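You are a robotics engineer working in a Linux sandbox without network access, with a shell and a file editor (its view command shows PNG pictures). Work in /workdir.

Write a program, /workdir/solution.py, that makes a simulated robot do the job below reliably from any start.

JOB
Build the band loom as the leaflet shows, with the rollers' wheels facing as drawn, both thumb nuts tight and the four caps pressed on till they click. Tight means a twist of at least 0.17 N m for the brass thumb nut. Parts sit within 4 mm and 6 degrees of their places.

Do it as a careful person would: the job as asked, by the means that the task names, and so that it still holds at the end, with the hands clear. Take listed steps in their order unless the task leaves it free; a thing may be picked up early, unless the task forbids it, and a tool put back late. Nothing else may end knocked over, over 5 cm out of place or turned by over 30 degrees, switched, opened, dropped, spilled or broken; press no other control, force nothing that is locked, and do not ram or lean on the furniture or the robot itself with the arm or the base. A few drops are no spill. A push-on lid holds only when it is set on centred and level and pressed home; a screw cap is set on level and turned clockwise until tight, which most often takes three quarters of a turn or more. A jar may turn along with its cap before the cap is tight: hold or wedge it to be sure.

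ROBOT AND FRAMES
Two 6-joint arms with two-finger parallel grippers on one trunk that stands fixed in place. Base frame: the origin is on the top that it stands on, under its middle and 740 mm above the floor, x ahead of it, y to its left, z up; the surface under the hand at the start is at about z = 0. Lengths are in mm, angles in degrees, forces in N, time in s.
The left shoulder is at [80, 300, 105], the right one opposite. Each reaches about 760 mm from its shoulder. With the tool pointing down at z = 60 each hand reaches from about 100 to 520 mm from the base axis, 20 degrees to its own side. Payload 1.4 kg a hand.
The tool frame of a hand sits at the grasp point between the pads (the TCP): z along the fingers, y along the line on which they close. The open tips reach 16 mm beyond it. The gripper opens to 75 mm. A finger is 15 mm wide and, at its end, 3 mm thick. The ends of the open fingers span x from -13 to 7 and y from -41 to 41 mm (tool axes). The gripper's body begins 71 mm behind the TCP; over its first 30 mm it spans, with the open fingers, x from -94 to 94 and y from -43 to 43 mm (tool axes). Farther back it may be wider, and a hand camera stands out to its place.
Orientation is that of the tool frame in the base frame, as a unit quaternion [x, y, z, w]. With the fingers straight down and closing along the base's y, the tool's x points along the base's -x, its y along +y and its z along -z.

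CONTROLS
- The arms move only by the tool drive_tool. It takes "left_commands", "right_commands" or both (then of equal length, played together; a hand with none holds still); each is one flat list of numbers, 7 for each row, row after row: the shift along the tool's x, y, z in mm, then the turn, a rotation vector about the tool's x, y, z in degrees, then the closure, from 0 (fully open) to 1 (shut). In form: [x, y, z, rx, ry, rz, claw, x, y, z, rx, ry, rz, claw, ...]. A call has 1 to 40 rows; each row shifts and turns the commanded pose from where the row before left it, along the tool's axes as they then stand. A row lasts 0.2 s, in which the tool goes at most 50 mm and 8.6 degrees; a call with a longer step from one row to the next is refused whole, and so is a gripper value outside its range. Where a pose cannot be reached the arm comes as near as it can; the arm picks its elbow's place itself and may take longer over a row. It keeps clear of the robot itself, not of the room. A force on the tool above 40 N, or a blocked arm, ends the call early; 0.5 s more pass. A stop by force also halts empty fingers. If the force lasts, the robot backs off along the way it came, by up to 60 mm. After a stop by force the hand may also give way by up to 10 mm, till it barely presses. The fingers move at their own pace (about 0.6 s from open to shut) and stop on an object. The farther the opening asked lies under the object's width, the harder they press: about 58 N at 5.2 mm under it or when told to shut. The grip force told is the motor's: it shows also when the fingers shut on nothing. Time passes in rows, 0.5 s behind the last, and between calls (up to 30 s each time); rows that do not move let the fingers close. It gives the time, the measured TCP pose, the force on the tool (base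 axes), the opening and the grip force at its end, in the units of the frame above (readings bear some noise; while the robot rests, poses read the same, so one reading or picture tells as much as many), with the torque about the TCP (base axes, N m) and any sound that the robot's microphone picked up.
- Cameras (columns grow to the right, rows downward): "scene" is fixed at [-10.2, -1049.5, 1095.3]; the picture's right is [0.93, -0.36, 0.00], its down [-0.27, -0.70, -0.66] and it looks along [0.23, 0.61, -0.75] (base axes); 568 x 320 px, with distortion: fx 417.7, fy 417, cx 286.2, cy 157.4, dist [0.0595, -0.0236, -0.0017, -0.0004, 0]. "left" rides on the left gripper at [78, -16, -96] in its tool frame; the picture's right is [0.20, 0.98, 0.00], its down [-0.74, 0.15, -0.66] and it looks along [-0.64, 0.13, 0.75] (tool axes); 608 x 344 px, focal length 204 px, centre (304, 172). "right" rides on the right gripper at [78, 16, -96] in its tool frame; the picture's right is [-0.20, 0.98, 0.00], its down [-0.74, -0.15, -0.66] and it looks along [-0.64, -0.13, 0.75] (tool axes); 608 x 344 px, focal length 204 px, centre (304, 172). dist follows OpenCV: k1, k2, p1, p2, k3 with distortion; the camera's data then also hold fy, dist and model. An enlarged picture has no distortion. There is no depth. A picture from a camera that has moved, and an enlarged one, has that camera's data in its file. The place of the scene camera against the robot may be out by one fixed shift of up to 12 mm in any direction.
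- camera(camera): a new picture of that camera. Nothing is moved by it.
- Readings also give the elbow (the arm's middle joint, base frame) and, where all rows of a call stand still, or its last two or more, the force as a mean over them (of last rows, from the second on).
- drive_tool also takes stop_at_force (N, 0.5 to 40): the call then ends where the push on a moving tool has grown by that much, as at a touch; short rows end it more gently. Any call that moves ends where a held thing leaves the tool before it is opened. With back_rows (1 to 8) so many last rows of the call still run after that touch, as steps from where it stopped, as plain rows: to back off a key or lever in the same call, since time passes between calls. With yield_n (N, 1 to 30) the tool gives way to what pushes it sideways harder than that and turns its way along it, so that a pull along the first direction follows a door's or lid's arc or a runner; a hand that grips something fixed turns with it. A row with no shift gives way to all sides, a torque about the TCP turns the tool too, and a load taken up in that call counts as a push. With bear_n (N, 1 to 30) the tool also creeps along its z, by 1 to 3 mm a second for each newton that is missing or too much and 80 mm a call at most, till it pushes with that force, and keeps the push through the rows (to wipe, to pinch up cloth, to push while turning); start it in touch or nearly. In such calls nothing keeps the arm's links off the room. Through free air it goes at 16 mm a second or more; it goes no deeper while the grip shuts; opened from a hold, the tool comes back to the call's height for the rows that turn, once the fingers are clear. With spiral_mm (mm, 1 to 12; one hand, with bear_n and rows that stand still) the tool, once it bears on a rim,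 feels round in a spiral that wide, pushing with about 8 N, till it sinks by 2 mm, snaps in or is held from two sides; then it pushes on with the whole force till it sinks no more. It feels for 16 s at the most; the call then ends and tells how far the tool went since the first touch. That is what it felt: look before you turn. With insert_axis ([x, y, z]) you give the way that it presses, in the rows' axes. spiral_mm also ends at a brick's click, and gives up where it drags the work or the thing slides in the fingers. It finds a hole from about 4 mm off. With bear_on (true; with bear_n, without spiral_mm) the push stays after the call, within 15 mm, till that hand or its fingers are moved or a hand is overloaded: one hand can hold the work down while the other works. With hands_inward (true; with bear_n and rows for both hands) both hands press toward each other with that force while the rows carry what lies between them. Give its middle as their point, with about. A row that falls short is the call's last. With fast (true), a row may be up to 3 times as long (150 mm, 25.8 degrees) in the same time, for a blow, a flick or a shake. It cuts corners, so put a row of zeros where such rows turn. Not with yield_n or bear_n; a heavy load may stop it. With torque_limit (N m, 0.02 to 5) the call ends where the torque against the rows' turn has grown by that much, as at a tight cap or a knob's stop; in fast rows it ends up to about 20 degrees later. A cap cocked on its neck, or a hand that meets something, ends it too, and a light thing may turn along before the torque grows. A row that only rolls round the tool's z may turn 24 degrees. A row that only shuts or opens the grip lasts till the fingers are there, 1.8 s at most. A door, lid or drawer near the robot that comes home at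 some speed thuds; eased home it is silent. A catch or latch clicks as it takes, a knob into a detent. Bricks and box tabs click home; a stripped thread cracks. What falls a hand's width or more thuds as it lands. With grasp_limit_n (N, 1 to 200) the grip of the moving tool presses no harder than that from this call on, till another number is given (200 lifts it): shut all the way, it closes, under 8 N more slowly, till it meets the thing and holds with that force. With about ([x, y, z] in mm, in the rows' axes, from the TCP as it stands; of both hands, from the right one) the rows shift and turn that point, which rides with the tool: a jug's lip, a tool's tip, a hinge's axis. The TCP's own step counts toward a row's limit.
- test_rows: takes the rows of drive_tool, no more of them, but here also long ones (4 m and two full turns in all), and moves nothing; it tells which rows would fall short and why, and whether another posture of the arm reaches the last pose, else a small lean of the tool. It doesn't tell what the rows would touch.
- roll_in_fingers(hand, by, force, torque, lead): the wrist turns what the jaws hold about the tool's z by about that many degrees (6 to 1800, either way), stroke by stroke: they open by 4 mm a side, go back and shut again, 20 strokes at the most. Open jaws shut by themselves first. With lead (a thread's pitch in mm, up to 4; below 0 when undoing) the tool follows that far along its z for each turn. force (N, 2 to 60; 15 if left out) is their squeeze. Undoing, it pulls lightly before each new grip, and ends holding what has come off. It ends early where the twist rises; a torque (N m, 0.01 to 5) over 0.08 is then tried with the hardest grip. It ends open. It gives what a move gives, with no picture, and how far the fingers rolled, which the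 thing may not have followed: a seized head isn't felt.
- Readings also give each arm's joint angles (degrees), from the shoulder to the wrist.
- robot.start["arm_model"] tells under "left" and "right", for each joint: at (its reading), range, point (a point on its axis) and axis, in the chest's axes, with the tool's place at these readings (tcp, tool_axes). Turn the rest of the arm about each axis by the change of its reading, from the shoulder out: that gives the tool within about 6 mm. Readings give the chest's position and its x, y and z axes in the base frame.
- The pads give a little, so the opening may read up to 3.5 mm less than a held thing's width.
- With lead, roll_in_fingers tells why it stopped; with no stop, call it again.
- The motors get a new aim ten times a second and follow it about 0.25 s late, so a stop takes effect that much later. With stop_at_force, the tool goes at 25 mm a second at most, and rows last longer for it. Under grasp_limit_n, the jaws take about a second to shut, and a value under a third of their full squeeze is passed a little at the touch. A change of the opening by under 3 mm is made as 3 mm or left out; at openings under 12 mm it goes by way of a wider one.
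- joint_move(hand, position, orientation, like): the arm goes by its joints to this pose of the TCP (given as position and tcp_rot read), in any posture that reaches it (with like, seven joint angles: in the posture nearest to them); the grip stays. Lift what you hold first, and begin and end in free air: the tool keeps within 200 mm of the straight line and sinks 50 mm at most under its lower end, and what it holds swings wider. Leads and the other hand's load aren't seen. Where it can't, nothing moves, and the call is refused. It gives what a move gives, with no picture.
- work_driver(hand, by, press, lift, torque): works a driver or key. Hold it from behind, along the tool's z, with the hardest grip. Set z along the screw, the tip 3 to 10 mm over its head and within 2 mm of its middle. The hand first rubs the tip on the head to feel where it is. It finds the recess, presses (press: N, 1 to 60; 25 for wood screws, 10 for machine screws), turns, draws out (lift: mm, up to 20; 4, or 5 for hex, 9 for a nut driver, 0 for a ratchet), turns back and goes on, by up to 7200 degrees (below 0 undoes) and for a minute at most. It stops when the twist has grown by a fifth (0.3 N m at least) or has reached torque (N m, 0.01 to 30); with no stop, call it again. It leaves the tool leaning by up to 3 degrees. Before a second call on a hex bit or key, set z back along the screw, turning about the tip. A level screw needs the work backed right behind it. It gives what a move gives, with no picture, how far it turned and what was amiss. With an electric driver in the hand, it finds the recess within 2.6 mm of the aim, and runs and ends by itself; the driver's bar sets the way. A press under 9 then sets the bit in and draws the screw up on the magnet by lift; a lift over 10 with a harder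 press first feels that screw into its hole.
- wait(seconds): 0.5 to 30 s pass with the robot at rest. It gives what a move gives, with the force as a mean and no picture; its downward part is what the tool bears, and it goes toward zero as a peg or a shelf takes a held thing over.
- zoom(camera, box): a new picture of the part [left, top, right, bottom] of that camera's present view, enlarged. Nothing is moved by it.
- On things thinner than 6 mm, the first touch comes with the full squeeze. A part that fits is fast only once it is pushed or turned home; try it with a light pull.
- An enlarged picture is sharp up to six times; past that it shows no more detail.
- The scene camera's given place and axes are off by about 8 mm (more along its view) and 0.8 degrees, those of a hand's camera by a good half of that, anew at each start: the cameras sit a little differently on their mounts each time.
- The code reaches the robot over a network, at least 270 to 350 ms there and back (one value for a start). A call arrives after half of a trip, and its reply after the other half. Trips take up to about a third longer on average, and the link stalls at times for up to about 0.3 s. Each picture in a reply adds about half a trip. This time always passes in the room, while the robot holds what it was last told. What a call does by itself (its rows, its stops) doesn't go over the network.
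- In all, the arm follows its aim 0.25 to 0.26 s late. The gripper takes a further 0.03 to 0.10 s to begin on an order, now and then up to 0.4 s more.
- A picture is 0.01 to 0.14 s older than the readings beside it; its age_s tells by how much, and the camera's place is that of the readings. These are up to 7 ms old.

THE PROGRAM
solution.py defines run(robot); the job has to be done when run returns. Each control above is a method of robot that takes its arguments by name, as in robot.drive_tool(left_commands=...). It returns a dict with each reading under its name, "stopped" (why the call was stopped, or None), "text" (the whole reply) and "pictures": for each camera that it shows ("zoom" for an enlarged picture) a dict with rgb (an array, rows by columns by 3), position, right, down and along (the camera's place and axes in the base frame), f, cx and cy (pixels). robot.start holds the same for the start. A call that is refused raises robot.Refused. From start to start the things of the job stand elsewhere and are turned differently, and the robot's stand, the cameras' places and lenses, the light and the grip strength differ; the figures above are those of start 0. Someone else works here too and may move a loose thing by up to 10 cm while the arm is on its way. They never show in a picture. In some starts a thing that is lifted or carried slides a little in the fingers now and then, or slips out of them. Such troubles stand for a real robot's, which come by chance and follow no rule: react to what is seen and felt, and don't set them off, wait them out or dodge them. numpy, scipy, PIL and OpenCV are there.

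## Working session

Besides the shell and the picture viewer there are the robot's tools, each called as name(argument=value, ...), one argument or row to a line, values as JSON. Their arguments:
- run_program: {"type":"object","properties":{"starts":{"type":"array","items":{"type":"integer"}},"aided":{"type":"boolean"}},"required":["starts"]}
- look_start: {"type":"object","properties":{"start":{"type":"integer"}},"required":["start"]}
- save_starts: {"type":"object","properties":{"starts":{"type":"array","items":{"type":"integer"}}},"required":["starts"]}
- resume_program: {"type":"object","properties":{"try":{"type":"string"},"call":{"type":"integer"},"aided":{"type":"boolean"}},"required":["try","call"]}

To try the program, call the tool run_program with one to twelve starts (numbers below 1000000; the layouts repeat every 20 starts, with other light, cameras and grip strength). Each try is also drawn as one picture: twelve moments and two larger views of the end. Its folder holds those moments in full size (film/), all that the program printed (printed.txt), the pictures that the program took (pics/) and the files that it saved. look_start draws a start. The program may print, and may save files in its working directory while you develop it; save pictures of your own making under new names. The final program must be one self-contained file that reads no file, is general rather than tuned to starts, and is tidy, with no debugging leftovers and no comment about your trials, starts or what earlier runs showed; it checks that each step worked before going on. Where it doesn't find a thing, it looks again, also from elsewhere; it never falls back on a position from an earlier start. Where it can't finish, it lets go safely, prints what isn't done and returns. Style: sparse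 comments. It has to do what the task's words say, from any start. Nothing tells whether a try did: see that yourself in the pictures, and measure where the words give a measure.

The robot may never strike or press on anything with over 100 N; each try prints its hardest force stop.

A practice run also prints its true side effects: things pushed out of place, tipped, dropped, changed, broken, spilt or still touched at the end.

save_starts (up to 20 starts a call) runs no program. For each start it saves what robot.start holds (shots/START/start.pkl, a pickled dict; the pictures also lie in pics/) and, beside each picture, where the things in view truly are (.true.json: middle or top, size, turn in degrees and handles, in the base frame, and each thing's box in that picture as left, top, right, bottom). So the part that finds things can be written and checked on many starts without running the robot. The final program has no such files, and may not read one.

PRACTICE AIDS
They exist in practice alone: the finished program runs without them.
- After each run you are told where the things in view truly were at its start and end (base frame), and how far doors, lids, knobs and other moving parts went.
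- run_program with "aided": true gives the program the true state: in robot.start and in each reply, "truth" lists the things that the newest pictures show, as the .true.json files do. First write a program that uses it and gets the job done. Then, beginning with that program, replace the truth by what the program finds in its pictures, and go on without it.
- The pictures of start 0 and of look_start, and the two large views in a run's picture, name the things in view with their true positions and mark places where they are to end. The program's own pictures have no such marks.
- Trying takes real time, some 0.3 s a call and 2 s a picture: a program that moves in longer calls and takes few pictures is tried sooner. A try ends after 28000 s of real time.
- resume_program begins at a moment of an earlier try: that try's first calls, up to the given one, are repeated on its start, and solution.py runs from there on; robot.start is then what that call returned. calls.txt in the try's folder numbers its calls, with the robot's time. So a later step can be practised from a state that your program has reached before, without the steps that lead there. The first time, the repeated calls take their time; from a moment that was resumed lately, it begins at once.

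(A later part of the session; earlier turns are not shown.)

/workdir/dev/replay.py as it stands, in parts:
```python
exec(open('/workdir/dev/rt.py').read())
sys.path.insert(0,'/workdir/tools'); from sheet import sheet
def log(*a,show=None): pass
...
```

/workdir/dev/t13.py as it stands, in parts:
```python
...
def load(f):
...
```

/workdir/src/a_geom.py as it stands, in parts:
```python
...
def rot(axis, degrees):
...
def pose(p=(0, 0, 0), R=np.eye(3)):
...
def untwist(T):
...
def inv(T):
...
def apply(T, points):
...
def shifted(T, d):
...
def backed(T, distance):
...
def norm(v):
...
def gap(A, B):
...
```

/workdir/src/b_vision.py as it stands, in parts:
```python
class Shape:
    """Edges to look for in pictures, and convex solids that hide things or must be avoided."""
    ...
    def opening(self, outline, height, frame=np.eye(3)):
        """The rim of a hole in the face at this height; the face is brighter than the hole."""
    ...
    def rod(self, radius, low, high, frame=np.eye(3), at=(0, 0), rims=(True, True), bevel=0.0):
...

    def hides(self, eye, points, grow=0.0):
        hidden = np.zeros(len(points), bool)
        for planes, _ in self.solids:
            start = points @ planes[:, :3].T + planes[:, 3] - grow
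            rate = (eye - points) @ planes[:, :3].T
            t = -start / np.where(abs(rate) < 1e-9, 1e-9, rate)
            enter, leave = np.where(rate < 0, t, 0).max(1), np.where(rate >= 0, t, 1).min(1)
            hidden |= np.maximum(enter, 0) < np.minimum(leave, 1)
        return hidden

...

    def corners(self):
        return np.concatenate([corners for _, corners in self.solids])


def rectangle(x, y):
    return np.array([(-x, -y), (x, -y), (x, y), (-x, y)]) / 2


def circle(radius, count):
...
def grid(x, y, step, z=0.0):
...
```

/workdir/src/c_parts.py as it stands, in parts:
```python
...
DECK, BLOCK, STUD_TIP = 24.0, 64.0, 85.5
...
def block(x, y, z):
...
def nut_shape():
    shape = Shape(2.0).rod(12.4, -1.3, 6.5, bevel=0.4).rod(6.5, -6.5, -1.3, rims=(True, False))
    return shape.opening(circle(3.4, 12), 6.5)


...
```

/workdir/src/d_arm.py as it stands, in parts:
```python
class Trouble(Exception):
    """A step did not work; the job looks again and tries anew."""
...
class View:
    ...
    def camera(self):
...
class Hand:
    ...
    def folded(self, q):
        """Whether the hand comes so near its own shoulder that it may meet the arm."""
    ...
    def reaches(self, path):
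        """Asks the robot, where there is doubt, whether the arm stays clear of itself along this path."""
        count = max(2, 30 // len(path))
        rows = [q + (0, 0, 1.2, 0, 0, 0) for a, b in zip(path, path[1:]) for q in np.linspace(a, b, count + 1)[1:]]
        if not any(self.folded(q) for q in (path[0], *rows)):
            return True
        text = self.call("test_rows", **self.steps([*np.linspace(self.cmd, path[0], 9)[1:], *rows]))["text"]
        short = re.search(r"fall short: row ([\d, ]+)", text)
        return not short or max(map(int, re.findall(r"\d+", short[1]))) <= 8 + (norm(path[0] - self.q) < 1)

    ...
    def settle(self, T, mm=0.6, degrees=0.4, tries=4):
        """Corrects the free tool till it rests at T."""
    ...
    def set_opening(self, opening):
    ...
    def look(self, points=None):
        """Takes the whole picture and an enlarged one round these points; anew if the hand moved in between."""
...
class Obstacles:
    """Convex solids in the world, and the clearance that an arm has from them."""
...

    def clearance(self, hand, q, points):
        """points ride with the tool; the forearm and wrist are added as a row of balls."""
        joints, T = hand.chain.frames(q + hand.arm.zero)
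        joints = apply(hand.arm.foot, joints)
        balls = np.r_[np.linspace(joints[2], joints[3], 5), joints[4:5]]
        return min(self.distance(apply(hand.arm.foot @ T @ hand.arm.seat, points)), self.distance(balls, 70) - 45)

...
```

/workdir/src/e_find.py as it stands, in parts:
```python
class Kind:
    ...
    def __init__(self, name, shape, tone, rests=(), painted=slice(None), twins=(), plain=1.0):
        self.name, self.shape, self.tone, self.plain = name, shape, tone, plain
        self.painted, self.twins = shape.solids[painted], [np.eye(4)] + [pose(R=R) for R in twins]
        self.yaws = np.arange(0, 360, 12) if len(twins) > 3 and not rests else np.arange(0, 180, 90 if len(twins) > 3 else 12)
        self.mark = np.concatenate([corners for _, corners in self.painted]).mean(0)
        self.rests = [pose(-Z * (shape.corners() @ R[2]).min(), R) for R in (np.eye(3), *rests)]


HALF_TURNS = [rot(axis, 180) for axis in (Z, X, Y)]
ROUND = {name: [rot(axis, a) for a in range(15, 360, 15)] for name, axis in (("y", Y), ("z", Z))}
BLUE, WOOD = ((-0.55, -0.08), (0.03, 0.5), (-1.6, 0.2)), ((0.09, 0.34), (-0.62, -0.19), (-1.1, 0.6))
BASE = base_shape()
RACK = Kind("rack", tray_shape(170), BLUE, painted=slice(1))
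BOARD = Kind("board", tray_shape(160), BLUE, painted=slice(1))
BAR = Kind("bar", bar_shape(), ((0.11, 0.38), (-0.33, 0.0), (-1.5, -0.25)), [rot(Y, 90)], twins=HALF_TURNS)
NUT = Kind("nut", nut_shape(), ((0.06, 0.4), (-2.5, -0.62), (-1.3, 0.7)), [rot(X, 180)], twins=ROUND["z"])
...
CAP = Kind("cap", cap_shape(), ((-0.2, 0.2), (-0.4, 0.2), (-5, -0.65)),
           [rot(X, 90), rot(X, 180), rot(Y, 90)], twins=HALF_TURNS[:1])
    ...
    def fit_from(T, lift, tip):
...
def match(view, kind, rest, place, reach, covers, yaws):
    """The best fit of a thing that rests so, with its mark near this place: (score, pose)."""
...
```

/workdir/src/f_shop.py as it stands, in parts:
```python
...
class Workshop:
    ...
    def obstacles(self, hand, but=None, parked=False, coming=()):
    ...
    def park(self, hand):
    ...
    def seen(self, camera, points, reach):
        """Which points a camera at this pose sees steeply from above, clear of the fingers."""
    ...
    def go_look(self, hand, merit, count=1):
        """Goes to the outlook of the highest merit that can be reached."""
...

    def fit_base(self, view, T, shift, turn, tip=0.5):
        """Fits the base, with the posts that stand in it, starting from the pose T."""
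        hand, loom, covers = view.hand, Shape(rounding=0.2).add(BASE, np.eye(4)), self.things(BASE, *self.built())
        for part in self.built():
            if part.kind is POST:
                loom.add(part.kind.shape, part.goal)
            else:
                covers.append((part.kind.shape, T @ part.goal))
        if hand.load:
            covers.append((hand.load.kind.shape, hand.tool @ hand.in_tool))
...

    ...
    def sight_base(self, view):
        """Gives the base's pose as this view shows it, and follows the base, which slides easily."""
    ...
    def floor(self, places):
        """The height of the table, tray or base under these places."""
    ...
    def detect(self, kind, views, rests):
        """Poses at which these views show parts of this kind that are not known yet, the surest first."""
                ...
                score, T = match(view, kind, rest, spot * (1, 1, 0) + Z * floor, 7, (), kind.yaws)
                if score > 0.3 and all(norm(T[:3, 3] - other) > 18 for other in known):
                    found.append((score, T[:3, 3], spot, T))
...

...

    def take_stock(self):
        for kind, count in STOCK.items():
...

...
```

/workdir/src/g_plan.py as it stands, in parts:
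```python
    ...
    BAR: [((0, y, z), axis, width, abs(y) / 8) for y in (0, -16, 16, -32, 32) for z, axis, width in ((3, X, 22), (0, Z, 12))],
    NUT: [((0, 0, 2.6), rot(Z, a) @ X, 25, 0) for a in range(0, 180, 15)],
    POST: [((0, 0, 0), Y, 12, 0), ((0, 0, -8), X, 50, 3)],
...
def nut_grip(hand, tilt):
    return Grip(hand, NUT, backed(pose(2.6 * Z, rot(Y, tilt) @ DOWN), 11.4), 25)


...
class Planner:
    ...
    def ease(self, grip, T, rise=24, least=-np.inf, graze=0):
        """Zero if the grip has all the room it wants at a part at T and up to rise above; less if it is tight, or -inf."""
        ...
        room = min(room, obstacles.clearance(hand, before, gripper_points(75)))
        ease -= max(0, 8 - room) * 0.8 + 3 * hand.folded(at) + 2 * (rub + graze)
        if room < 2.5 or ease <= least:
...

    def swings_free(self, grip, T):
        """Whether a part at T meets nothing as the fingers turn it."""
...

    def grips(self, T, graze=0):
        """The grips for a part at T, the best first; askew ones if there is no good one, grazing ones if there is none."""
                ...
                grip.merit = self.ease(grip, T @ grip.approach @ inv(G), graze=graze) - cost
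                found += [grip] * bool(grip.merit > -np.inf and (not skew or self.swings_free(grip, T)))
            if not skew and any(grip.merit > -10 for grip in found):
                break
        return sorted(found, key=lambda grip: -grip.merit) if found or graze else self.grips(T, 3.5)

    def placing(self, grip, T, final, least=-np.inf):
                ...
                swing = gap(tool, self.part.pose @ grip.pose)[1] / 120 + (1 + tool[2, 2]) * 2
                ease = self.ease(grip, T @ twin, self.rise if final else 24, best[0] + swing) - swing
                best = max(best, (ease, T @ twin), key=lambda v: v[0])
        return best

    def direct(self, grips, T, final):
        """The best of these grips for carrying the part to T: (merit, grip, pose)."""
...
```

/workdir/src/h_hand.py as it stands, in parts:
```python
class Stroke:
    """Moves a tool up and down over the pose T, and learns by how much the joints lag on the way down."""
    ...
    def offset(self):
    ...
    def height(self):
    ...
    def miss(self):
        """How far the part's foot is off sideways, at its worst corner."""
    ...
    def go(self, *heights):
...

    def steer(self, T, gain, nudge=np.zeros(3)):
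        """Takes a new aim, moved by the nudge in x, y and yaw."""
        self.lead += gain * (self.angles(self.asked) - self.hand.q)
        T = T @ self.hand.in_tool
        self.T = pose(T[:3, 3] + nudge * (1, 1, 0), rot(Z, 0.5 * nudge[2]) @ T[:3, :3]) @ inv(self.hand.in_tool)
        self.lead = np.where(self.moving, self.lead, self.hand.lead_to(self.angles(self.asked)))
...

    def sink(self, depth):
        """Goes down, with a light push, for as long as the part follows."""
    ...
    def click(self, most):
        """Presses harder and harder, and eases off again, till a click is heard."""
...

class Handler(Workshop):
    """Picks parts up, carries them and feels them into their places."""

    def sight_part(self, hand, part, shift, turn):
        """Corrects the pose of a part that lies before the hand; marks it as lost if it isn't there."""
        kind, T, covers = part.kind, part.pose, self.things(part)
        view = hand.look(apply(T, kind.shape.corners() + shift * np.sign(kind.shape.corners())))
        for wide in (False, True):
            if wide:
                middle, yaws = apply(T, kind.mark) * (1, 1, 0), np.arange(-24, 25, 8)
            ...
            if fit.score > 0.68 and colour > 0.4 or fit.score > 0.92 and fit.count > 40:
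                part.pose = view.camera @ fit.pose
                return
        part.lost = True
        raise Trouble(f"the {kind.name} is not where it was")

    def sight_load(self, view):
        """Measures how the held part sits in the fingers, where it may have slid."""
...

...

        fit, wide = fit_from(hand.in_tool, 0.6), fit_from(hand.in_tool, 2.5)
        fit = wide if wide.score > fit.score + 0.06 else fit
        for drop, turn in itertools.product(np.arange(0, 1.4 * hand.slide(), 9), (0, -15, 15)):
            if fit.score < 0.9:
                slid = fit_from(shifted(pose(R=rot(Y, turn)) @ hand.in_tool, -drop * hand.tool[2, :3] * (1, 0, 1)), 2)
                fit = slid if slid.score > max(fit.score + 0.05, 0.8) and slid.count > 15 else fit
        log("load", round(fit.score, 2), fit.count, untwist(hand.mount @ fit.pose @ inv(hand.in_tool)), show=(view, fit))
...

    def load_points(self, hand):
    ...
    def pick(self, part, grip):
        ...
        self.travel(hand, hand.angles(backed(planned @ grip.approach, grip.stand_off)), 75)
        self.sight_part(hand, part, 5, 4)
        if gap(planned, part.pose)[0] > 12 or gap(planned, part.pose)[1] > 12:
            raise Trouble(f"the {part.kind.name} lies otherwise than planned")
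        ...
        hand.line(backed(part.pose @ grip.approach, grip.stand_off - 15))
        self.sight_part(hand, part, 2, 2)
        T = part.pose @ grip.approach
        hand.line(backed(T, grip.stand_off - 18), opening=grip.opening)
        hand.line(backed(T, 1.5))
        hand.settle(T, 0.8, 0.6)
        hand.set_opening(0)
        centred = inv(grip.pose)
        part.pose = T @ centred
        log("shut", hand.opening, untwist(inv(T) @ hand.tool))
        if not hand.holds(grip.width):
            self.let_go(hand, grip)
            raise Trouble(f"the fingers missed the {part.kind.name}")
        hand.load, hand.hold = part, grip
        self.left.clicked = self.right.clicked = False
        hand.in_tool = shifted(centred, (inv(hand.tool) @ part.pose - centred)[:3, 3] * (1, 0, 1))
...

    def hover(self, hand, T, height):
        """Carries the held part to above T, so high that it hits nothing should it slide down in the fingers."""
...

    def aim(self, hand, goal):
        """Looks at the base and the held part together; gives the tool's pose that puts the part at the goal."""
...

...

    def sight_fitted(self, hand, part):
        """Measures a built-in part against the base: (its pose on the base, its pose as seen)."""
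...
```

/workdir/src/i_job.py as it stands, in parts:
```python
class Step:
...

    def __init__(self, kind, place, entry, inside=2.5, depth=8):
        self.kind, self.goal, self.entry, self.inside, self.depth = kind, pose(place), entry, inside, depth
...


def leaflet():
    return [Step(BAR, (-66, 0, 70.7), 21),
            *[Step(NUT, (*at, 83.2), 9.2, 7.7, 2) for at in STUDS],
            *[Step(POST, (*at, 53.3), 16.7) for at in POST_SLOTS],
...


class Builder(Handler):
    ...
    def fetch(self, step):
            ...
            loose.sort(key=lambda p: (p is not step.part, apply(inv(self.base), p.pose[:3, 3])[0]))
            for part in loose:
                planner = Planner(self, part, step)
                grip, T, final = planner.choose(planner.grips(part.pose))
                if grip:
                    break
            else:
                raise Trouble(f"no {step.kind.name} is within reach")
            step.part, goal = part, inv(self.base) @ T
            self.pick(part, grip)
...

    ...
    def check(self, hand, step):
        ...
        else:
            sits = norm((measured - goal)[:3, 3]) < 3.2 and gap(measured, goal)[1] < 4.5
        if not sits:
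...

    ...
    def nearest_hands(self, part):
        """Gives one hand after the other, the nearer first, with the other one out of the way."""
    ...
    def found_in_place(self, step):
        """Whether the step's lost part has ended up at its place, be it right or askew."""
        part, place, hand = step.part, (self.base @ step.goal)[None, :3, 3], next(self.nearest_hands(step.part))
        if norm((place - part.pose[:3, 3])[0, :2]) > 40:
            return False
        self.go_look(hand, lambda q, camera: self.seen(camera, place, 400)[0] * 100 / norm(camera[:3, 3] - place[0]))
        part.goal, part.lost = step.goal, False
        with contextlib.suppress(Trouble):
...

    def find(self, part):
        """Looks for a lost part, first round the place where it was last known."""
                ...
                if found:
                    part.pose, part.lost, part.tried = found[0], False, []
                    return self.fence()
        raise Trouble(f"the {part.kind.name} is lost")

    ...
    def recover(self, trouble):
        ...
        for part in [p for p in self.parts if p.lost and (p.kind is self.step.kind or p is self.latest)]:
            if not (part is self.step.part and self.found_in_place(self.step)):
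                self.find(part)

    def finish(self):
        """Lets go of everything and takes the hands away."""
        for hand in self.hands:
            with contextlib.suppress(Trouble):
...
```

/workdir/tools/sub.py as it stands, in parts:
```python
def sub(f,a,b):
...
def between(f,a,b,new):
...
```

```bash
cd /workdir && cat > /tmp/e.py <<'EOF'
import sys; sys.path.insert(0,'/workdir/tools')
from sub import *
# nut model
sub('c_parts.py','''    shape = Shape(2.0).rod(12.4, -1.3, 6.5, bevel=0.4).rod(6.5, -6.5, -1.3, rims=(True, False))
    return shape.opening(circle(3.4, 12), 6.5)''','''    shape = Shape(2.0).rod(12.65, -1.65, 6.5, bevel=0.4).rod(6.5, -6.5, -1.65, rims=(True, False))
    return shape.opening(circle(3.5, 12), 6.5)''')
sub('g_plan.py','DOWN), 11.4), 25)','DOWN), 12.4), 25)')
sub('i_job.py','(*at, 83.2), 9.2, 7.7, 2)','(*at, 81.5), 9.8, 8.2, 1)')
sub('i_job.py','entry, inside=2.5, depth=8','entry, inside=6, depth=8')
sub('i_job.py','(-66, 0, 70.7), 21)','(-66, 0, 70.7), 21, 2.5)')
sub('g_plan.py','''    NUT: [((0, 0, 2.6), rot(Z, a) @ X, 25, 0) for a in range(0, 180, 15)],''','''    NUT: [(rot(Z, a) @ (0, y, 2.6), rot(Z, a) @ X, 25, abs(y)) for a in range(0, 180, 15) for y in (0, 3.5, -3.5)],''')
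sub('g_plan.py','self.grips(T, 3.5)','self.grips(T, 2)')
sub('g_plan.py','2 * (rub + graze)','3 * (rub + graze)')
# sight lines
between('b_vision.py','''    def hides(self, eye, points, grow=0.0):''','''    def corners(self):''','''    def hides(self, eye, points, grow=0.0):
        return blocked([planes for planes, _ in self.solids], eye, points, grow)

''')
sub('b_vision.py','''def rectangle(x, y):''','''def blocked(solids, eye, points, grow=0.0):
    """Which points are hidden from the eye by these convex solids, each given by its planes."""
    hidden = np.zeros(len(points), bool)
    for planes in solids:
        start = points @ planes[:, :3].T + planes[:, 3] - grow
        rate = (eye - points) @ planes[:, :3].T
        t = -start / np.where(abs(rate) < 1e-9, 1e-9, rate)
        enter, leave = np.where(rate < 0, t, 0).max(1), np.where(rate >= 0, t, 1).min(1)
        hidden |= np.maximum(enter, 0) < np.minimum(leave, 1)
    return hidden


def rectangle(x, y):''')
sub('d_arm.py','''    def clearance(self, hand, q, points):''','''    def cover(self, camera, points):
        """The share of these points that the solids hide from a camera at this pose."""
        ends = np.r_[points, [camera[:3, 3]]]
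        near = (self.boxes[:, 0] < ends.max(0)) & (self.boxes[:, 1] > ends.min(0))
        return blocked([self.planes[k] for k in np.flatnonzero(near.all(1))], camera[:3, 3], points).mean()

    def clearance(self, hand, q, points):''')
sub('e_find.py','''        self.rests = [pose(-Z * (shape.corners() @ R[2]).min(), R) for R in (np.eye(3), *rests)]
''','''        self.rests = [pose(-Z * (shape.corners() @ R[2]).min(), R) for R in (np.eye(3), *rests)]

    def top(self, T):
        corners = apply(T, self.shape.corners())
        return corners[corners[:, 2] > T[2, 3]]

    def foot(self, T):
        corners = apply(T, self.shape.corners())
        return corners[corners[:, 2] < corners[:, 2].min() + 6]
''')
sub('g_plan.py','''                found += [grip] * bool(grip.merit > -np.inf and (not skew or self.swings_free(grip, T)))
''','''                if grip.merit > -np.inf and (not skew or self.swings_free(grip, T)):
                    grip.merit -= self.blindness(hand, backed(T @ grip.approach, grip.stand_off - 8), self.kind.top(T))
                    found.append(grip)
''')
sub('g_plan.py','''    def swings_free(self, grip, T):''','''    def blindness(self, hand, tool, points):
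        """The cost of other things hiding these points from the hand's camera."""
        return 12 * max(0, self.obstacles[hand].cover(tool @ hand.mount, points) - 0.25)

    def swings_free(self, grip, T):''')
sub('g_plan.py','''                ease = self.ease(grip, T @ twin, self.rise if final else 24, best[0] + swing) - swing
''','''                ease = self.ease(grip, T @ twin, self.rise if final else 24, best[0] + swing) - swing
                if final and ease > best[0]:
                    lift = (self.rise - 14) * Z
                    ease -= self.blindness(grip.hand, shifted(tool, lift), self.kind.foot(shifted(T, lift)))
''')
# self-collision margin
sub('d_arm.py','''        rows = [q + (0, 0, 1.2, 0, 0, 0) for a, b in zip(path, path[1:]) for q in np.linspace(a, b, count + 1)[1:]]
''','''        rows = [q + np.array((0, -1.5, 1.2, 0, 0, 0)) * min(1, norm(q - self.q) / 15)
                for a, b in zip(path, path[1:]) for q in np.linspace(a, b, count + 1)[1:]]
''')
# picking
sub('h_hand.py','''        kind, T, covers = part.kind, part.pose, self.things(part)
        view''','''        kind, T, covers = part.kind, part.pose, self.things(part)
        if Obstacles(covers).cover(hand.tool @ hand.mount, kind.top(T)) > 0.7:
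            return False
        view''')
sub('h_hand.py','''"""Corrects the pose of a part that lies before the hand; marks it as lost if it isn't there."""''','''"""Corrects the pose of a part that lies before the hand, unless it is hidden; marks it as lost if it isn't there."""''')
sub('h_hand.py','''                part.pose = view.camera @ fit.pose
                return
''','''                part.pose = view.camera @ fit.pose
                return True
''')
sub('h_hand.py','''        self.sight_part(hand, part, 5, 4)
''','''        seen = self.sight_part(hand, part, 5, 4)
''')
sub('h_hand.py','''        self.sight_part(hand, part, 2, 2)
        T = part.pose @ grip.approach
''','''        seen |= self.sight_part(hand, part, *(2, 2) if seen else (5, 4))
        T = part.pose @ grip.approach
''')
sub('h_hand.py','''        hand.settle(T, 0.8, 0.6)
        hand.set_opening(0)
''','''        hand.settle(T, 0.8, 0.6)
        log("settled", gap(hand.tool, T))
        part.lost = not seen
        if gap(hand.tool, T)[0] > 3.5:
            raise Trouble(f"the fingers can't get round the {part.kind.name}")
        hand.set_opening(0)
''')
sub('h_hand.py','''        hand.load, hand.hold = part, grip
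''','''        hand.load, hand.hold, part.lost = part, grip, False
''')
# load
sub('h_hand.py','''    def sight_load(self, view):''','''    def sight_load(self, view, slack=0.6):''')
sub('h_hand.py','''        fit, wide = fit_from(hand.in_tool, 0.6), fit_from(hand.in_tool, 2.5)
        fit = wide if wide.score > fit.score + 0.06 else fit
''','''        fit, wide = fit_from(hand.in_tool, slack), fit_from(hand.in_tool, 2.5)
        margin = 0.03 + 3 / max(fit.count, 15)
        fit = wide if wide.score > fit.score + margin else fit
''')
sub('h_hand.py','max(fit.score + 0.05, 0.8)','max(fit.score + margin, 0.8)')
between('h_hand.py','''    def aim(self, hand, goal):''','''    def sight_fitted''','''    def aim(self, hand, goal, level=np.inf):
        """Looks at the base and the held part together; gives the tool's pose that puts the part at the goal.

        level says how far over the rim the part is; once inside, too little of it shows to measure it afresh."""
        around = apply(self.base, goal[:3, 3] * (1, 1, 0) + block((-45, 45), (-45, 45), (DECK,)))
        view = hand.look(np.r_[self.load_points(hand), around])
        self.sight_load(view, 0.6 if level > -4 else 0.15)
        base = self.sight_base(view)
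        log("off", untwist(inv(base @ goal) @ hand.tool @ hand.in_tool))
        return base @ goal @ inv(hand.in_tool)

    def insert(self, hand, goal, step):
        """Feels the held part in. Where it lands on a rim, it is lifted and aimed at the next likeliest place."""
        self.hover(hand, self.base @ goal, step.entry)
        stroke, level, drift, presses = Stroke(hand, self.aim(hand, goal)), step.entry, np.zeros(3), 0
        search = Search((stroke.T @ hand.in_tool - stroke.T @ hand.mount)[:3, 3])
        for k in range(24):
            wanted = search.likeliest()
            stroke.T = shifted(stroke.T, wanted + drift)
            stroke.go(*level + np.array((18, 6) if level > step.entry - 3 else (8, 4)))
            T = shifted(self.aim(hand, goal, stroke.height() - step.entry), wanted + drift)
            stroke.steer(T, 0.8 if k < 2 else 0.5, self.random.normal() * np.clip(0.06 * (k - 3), 0, 0.4))
            if stroke.miss() > 1.5 + norm(drift) and k % 4 < 3:
                continue
            stroke.sink(step.depth)
            stroke.T = self.aim(hand, goal, stroke.height() - step.entry)
            level, landed = min(stroke.height(), step.entry), stroke.offset() * (1, 1, 0)
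            log("sunk", level, wanted, landed, drift)
            if level < step.inside:
                presses += 1
                if step.kind is not CAP or stroke.click(min(21 + 3 * presses, 36)):
                    return stroke
            search.failed(wanted, landed)
            drift = np.clip(0.8 * drift - 0.4 * (landed - wanted), -1, 1)
        raise Trouble(f"the {hand.load.kind.name} does not go in")

''')
sub('h_hand.py','''    def steer(self, T, gain, nudge=np.zeros(3)):
        """Takes a new aim, moved by the nudge in x, y and yaw."""''','''    def steer(self, T, gain, yaw=0.0):
        """Takes a new aim, with the part turned by this yaw."""''')
sub('h_hand.py','''pose(T[:3, 3] + nudge * (1, 1, 0), rot(Z, 0.5 * nudge[2]) @ T[:3, :3])''','''pose(T[:3, 3], rot(Z, yaw) @ T[:3, :3])''')
sub('h_hand.py','''class Handler(Workshop):''','''class Search:
    """How likely it is that a hole lies at each place round the aim, which is least sure along the line of sight."""
    PLACES = grid((-3, 3), (-3, 3), 0.4)

    def __init__(self, sight):
        along = sight * (1, 1, 0) / norm(sight[:2])
        self.chance = np.exp(-0.5 * ((self.PLACES @ along / 1.3) ** 2 + (self.PLACES @ np.cross(Z, along) / 0.7) ** 2))

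    def near(self, place):
        return np.exp(-norm(self.PLACES - place) ** 2)

    def likeliest(self):
        return max([np.zeros(3), *self.PLACES], key=lambda place: self.near(place) @ self.chance)

    def failed(self, wanted, landed):
        self.chance *= (1 - 0.7 * self.near(landed)) * (1 - 0.3 * self.near(wanted))


class Handler(Workshop):''')
# finding
sub('f_shop.py','''                if score > 0.3 and all(''','''                score -= 0.08 * (rest is not kind.rests[0])
                if score > 0.3 and all(''')
sub('f_shop.py','''    def fit_base(self, view, T, shift, turn, tip=0.5):''','''    def go_see(self, hand, points, *but):
        """Goes to the nearest outlook with a clear sight of these points."""
        things, middle = Obstacles(self.things(*but)), points.mean(0)
        self.go_look(hand, lambda q, camera: self.seen(camera, points, 420).all()
                     and (1.1 - things.cover(camera, points)) * 100 / norm(camera[:3, 3] - middle))

    def fit_base(self, view, T, shift, turn, tip=0.5):''')
sub('f_shop.py','''    def take_stock(self):''','''    def inspect(self, hand, kind, T):
        """Takes a close look at a part found at about T, to tell how it rests."""
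        self.go_see(hand, kind.top(T))
        view, place = hand.look(apply(T, 1.6 * kind.shape.corners())), apply(T, kind.mark) * (1, 1, 0)
        found = [match(view, kind, rest, place + self.floor(place) * Z, 6, self.things(), kind.yaws) for rest in kind.rests]
        log("inspect", [round(float(score), 2) for score, _ in found])
        score, best = max(found, key=lambda v: v[0] + 0.05 * (v is found[0]))
        return best if score > 0.55 else T

    def take_stock(self):''')
sub('i_job.py','''                    part.pose, part.lost, part.tried = found[0], False, []
''','''                    part.pose = self.inspect(hand, part.kind, found[0]) if len(part.kind.rests) > 1 else found[0]
                    part.lost = False
''')
sub('i_job.py','''        part, place, hand = step.part, (self.base @ step.goal)[None, :3, 3], next(self.nearest_hands(step.part))
        if norm((place - part.pose[:3, 3])[0, :2]) > 40:
            return False
        self.go_look(hand, lambda q, camera: self.seen(camera, place, 400)[0] * 100 / norm(camera[:3, 3] - place[0]))
''','''        part, place, hand = step.part, self.base @ step.goal, next(self.nearest_hands(step.part))
        if norm((place - part.pose)[:2, 3]) > 40:
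            return False
        self.go_see(hand, part.kind.top(place))
''')
sub('i_job.py','''            else:
                raise Trouble(f"no {step.kind.name} is within reach")''','''            else:
                for part in loose:
                    part.lost = True
                raise Trouble(f"no {step.kind.name} is within reach")''')
sub('i_job.py','''            if not (part is self.step.part and self.found_in_place(self.step)):
                self.find(part)
''','''            if not (part is self.step.part and self.found_in_place(self.step)):
                self.find(part)
        for hand in self.hands:
            if hand.folded(hand.q):
                self.park(hand)
''')
sub('i_job.py','''            sits = norm((measured - goal)[:3, 3]) < 3.2 and gap(measured, goal)[1] < 4.5''','''            sits = norm((measured - goal)[:2, 3]) < 3 and (measured - goal)[2, 3] < 3 and gap(measured, goal)[1] < 4.5''')
EOF
python3 /tmp/e.py; grep -n "\.distance(" src/*.py; grep -n "def norm" -A4 src/a_geom.py; python3 dev/t32.py 4 029_start3/c81 029_start6/c87 15 7 1
```

```text
src/d_arm.py:302:        return min(self.distance(apply(hand.arm.foot @ T @ hand.arm.seat, points)), self.distance(balls, 70) - 45)
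src/g_plan.py:106:        return all(things.distance(apply(blend(T, turned, t), corners) + 2 * Z, table=False) > 1 for t in (0.5, 1))
src/g_plan.py:160:            room = self.obstacles[self.shop.left].distance(spot + np.r_[ring, ring / 2] + 8 * Z, 45, False)
67:def norm(v):
68-    return np.linalg.norm(v, axis=-1)
69-
70-
71-def wrap(a, period=360):
4 7s bar:R8 nut:R16(r200) nut:R0(r200) pos:L16 pos:L8 pos:R16 pos:R24 gre:R15 red:R9 cap:L24 cap:L24 cap:R0~ cap:R0 com:R48 car:L0>R8
029_start3/c81 9s bar:R7 nut:R16(r200) nut:R0(r200) pos:L16 pos:L8 pos:R8 pos:R16 gre:R15 red:R8 cap:R16 cap:R16 cap:R8 cap:R8~ com:R32 car:L0>R8
029_start6/c87 8s bar:R8 nut:R8(r170) nut:R0(r200) early(427, 36)l pos:L8 pos:L8 pos:R24 pos:L40 gre:R24 red:R8 cap:L16 cap:L8 cap:R0 cap:R8~ com:R48 car:L16
15 11s bar:R8 nut:R0(r200) nut:R0(r200) pos:L0 pos:L0 pos:R8 pos:R8 gre:R7 red:R8 cap:R8 cap:R8 cap:R8 cap:R16w com:R24 car:L16
7 8s bar:R0 nut:R8(r200) nut:R0(r200) pos:L8 pos:R24 pos:R16 pos:R8 gre:R9 red:R9 cap:R16 cap:R8 cap:R0 cap:R0 com:R24 car:L0>R8
1 7s bar:R8 nut:R0(r200) nut:R0(r200) pos:L8 pos:L8 pos:R16 pos:R16 gre:R16 red:R8 cap:R24 cap:R8 cap:R16 cap:R15 com:R40 car:L0>R8
```

```bash
cd /workdir; ls; cat solution.py; wc -l src/*.py; cat tools/dev.sh; cat tools/build.py; ls runs | tail -5
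```

```text
dev
pics
runs
shots
solution.py
src
start0
tools
view
exec(open('/workdir/dev/rt.py').read())
def run(robot): go(robot)
   222 src/a_geom.py
   301 src/b_vision.py
   130 src/c_parts.py
   343 src/d_arm.py
   142 src/e_find.py
   338 src/f_shop.py
   186 src/g_plan.py
   242 src/h_hand.py
   284 src/i_job.py
  2188 total
#!/bin/bash
# dev.sh            -> whole job with logging;  dev.sh RUN/cN [True] -> go on from a checkpoint
if [ -z "$1" ]; then body="go(robot)"; else body="go_on(robot,'$1',trouble=${2:-False})"; fi
printf "exec(open('/workdir/dev/rt.py').read())\ndef run(robot): $body\n" > /workdir/solution.py
"""src/*.py -> solution.py without the log calls"""
import ast,glob,re,sys
src='\n\n'.join(open(f).read() for f in sorted(glob.glob('/workdir/src/*.py')))
lines=src.split('\n'); tree=ast.parse(src); drop=set()
def islog(s): return isinstance(s,ast.Expr) and isinstance(s.value,ast.Call) and getattr(s.value.func,'id','')=='log'
for node in ast.walk(tree):
    for field in ('body','orelse','finalbody'):
        body=getattr(node,field,None)
        if isinstance(body,list) and body:
            logs=[s for s in body if islog(s)]
            assert len(logs)<len(body),('only log in block at',body[0].lineno,lines[body[0].lineno-1])
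            for s in logs: drop|=set(range(s.lineno-1,s.end_lineno))
out='\n'.join(l for i,l in enumerate(lines) if i not in drop)
assert not re.search(r'(?<![\w.])log\(',out)
compile(out,'solution.py','exec')
open(sys.argv[1] if len(sys.argv)>1 else '/workdir/solution.py','w').write(out); print(len(out.split('\n')),'lines')
033_start2
033_start3
033_start4
033_start6
033_start7
```

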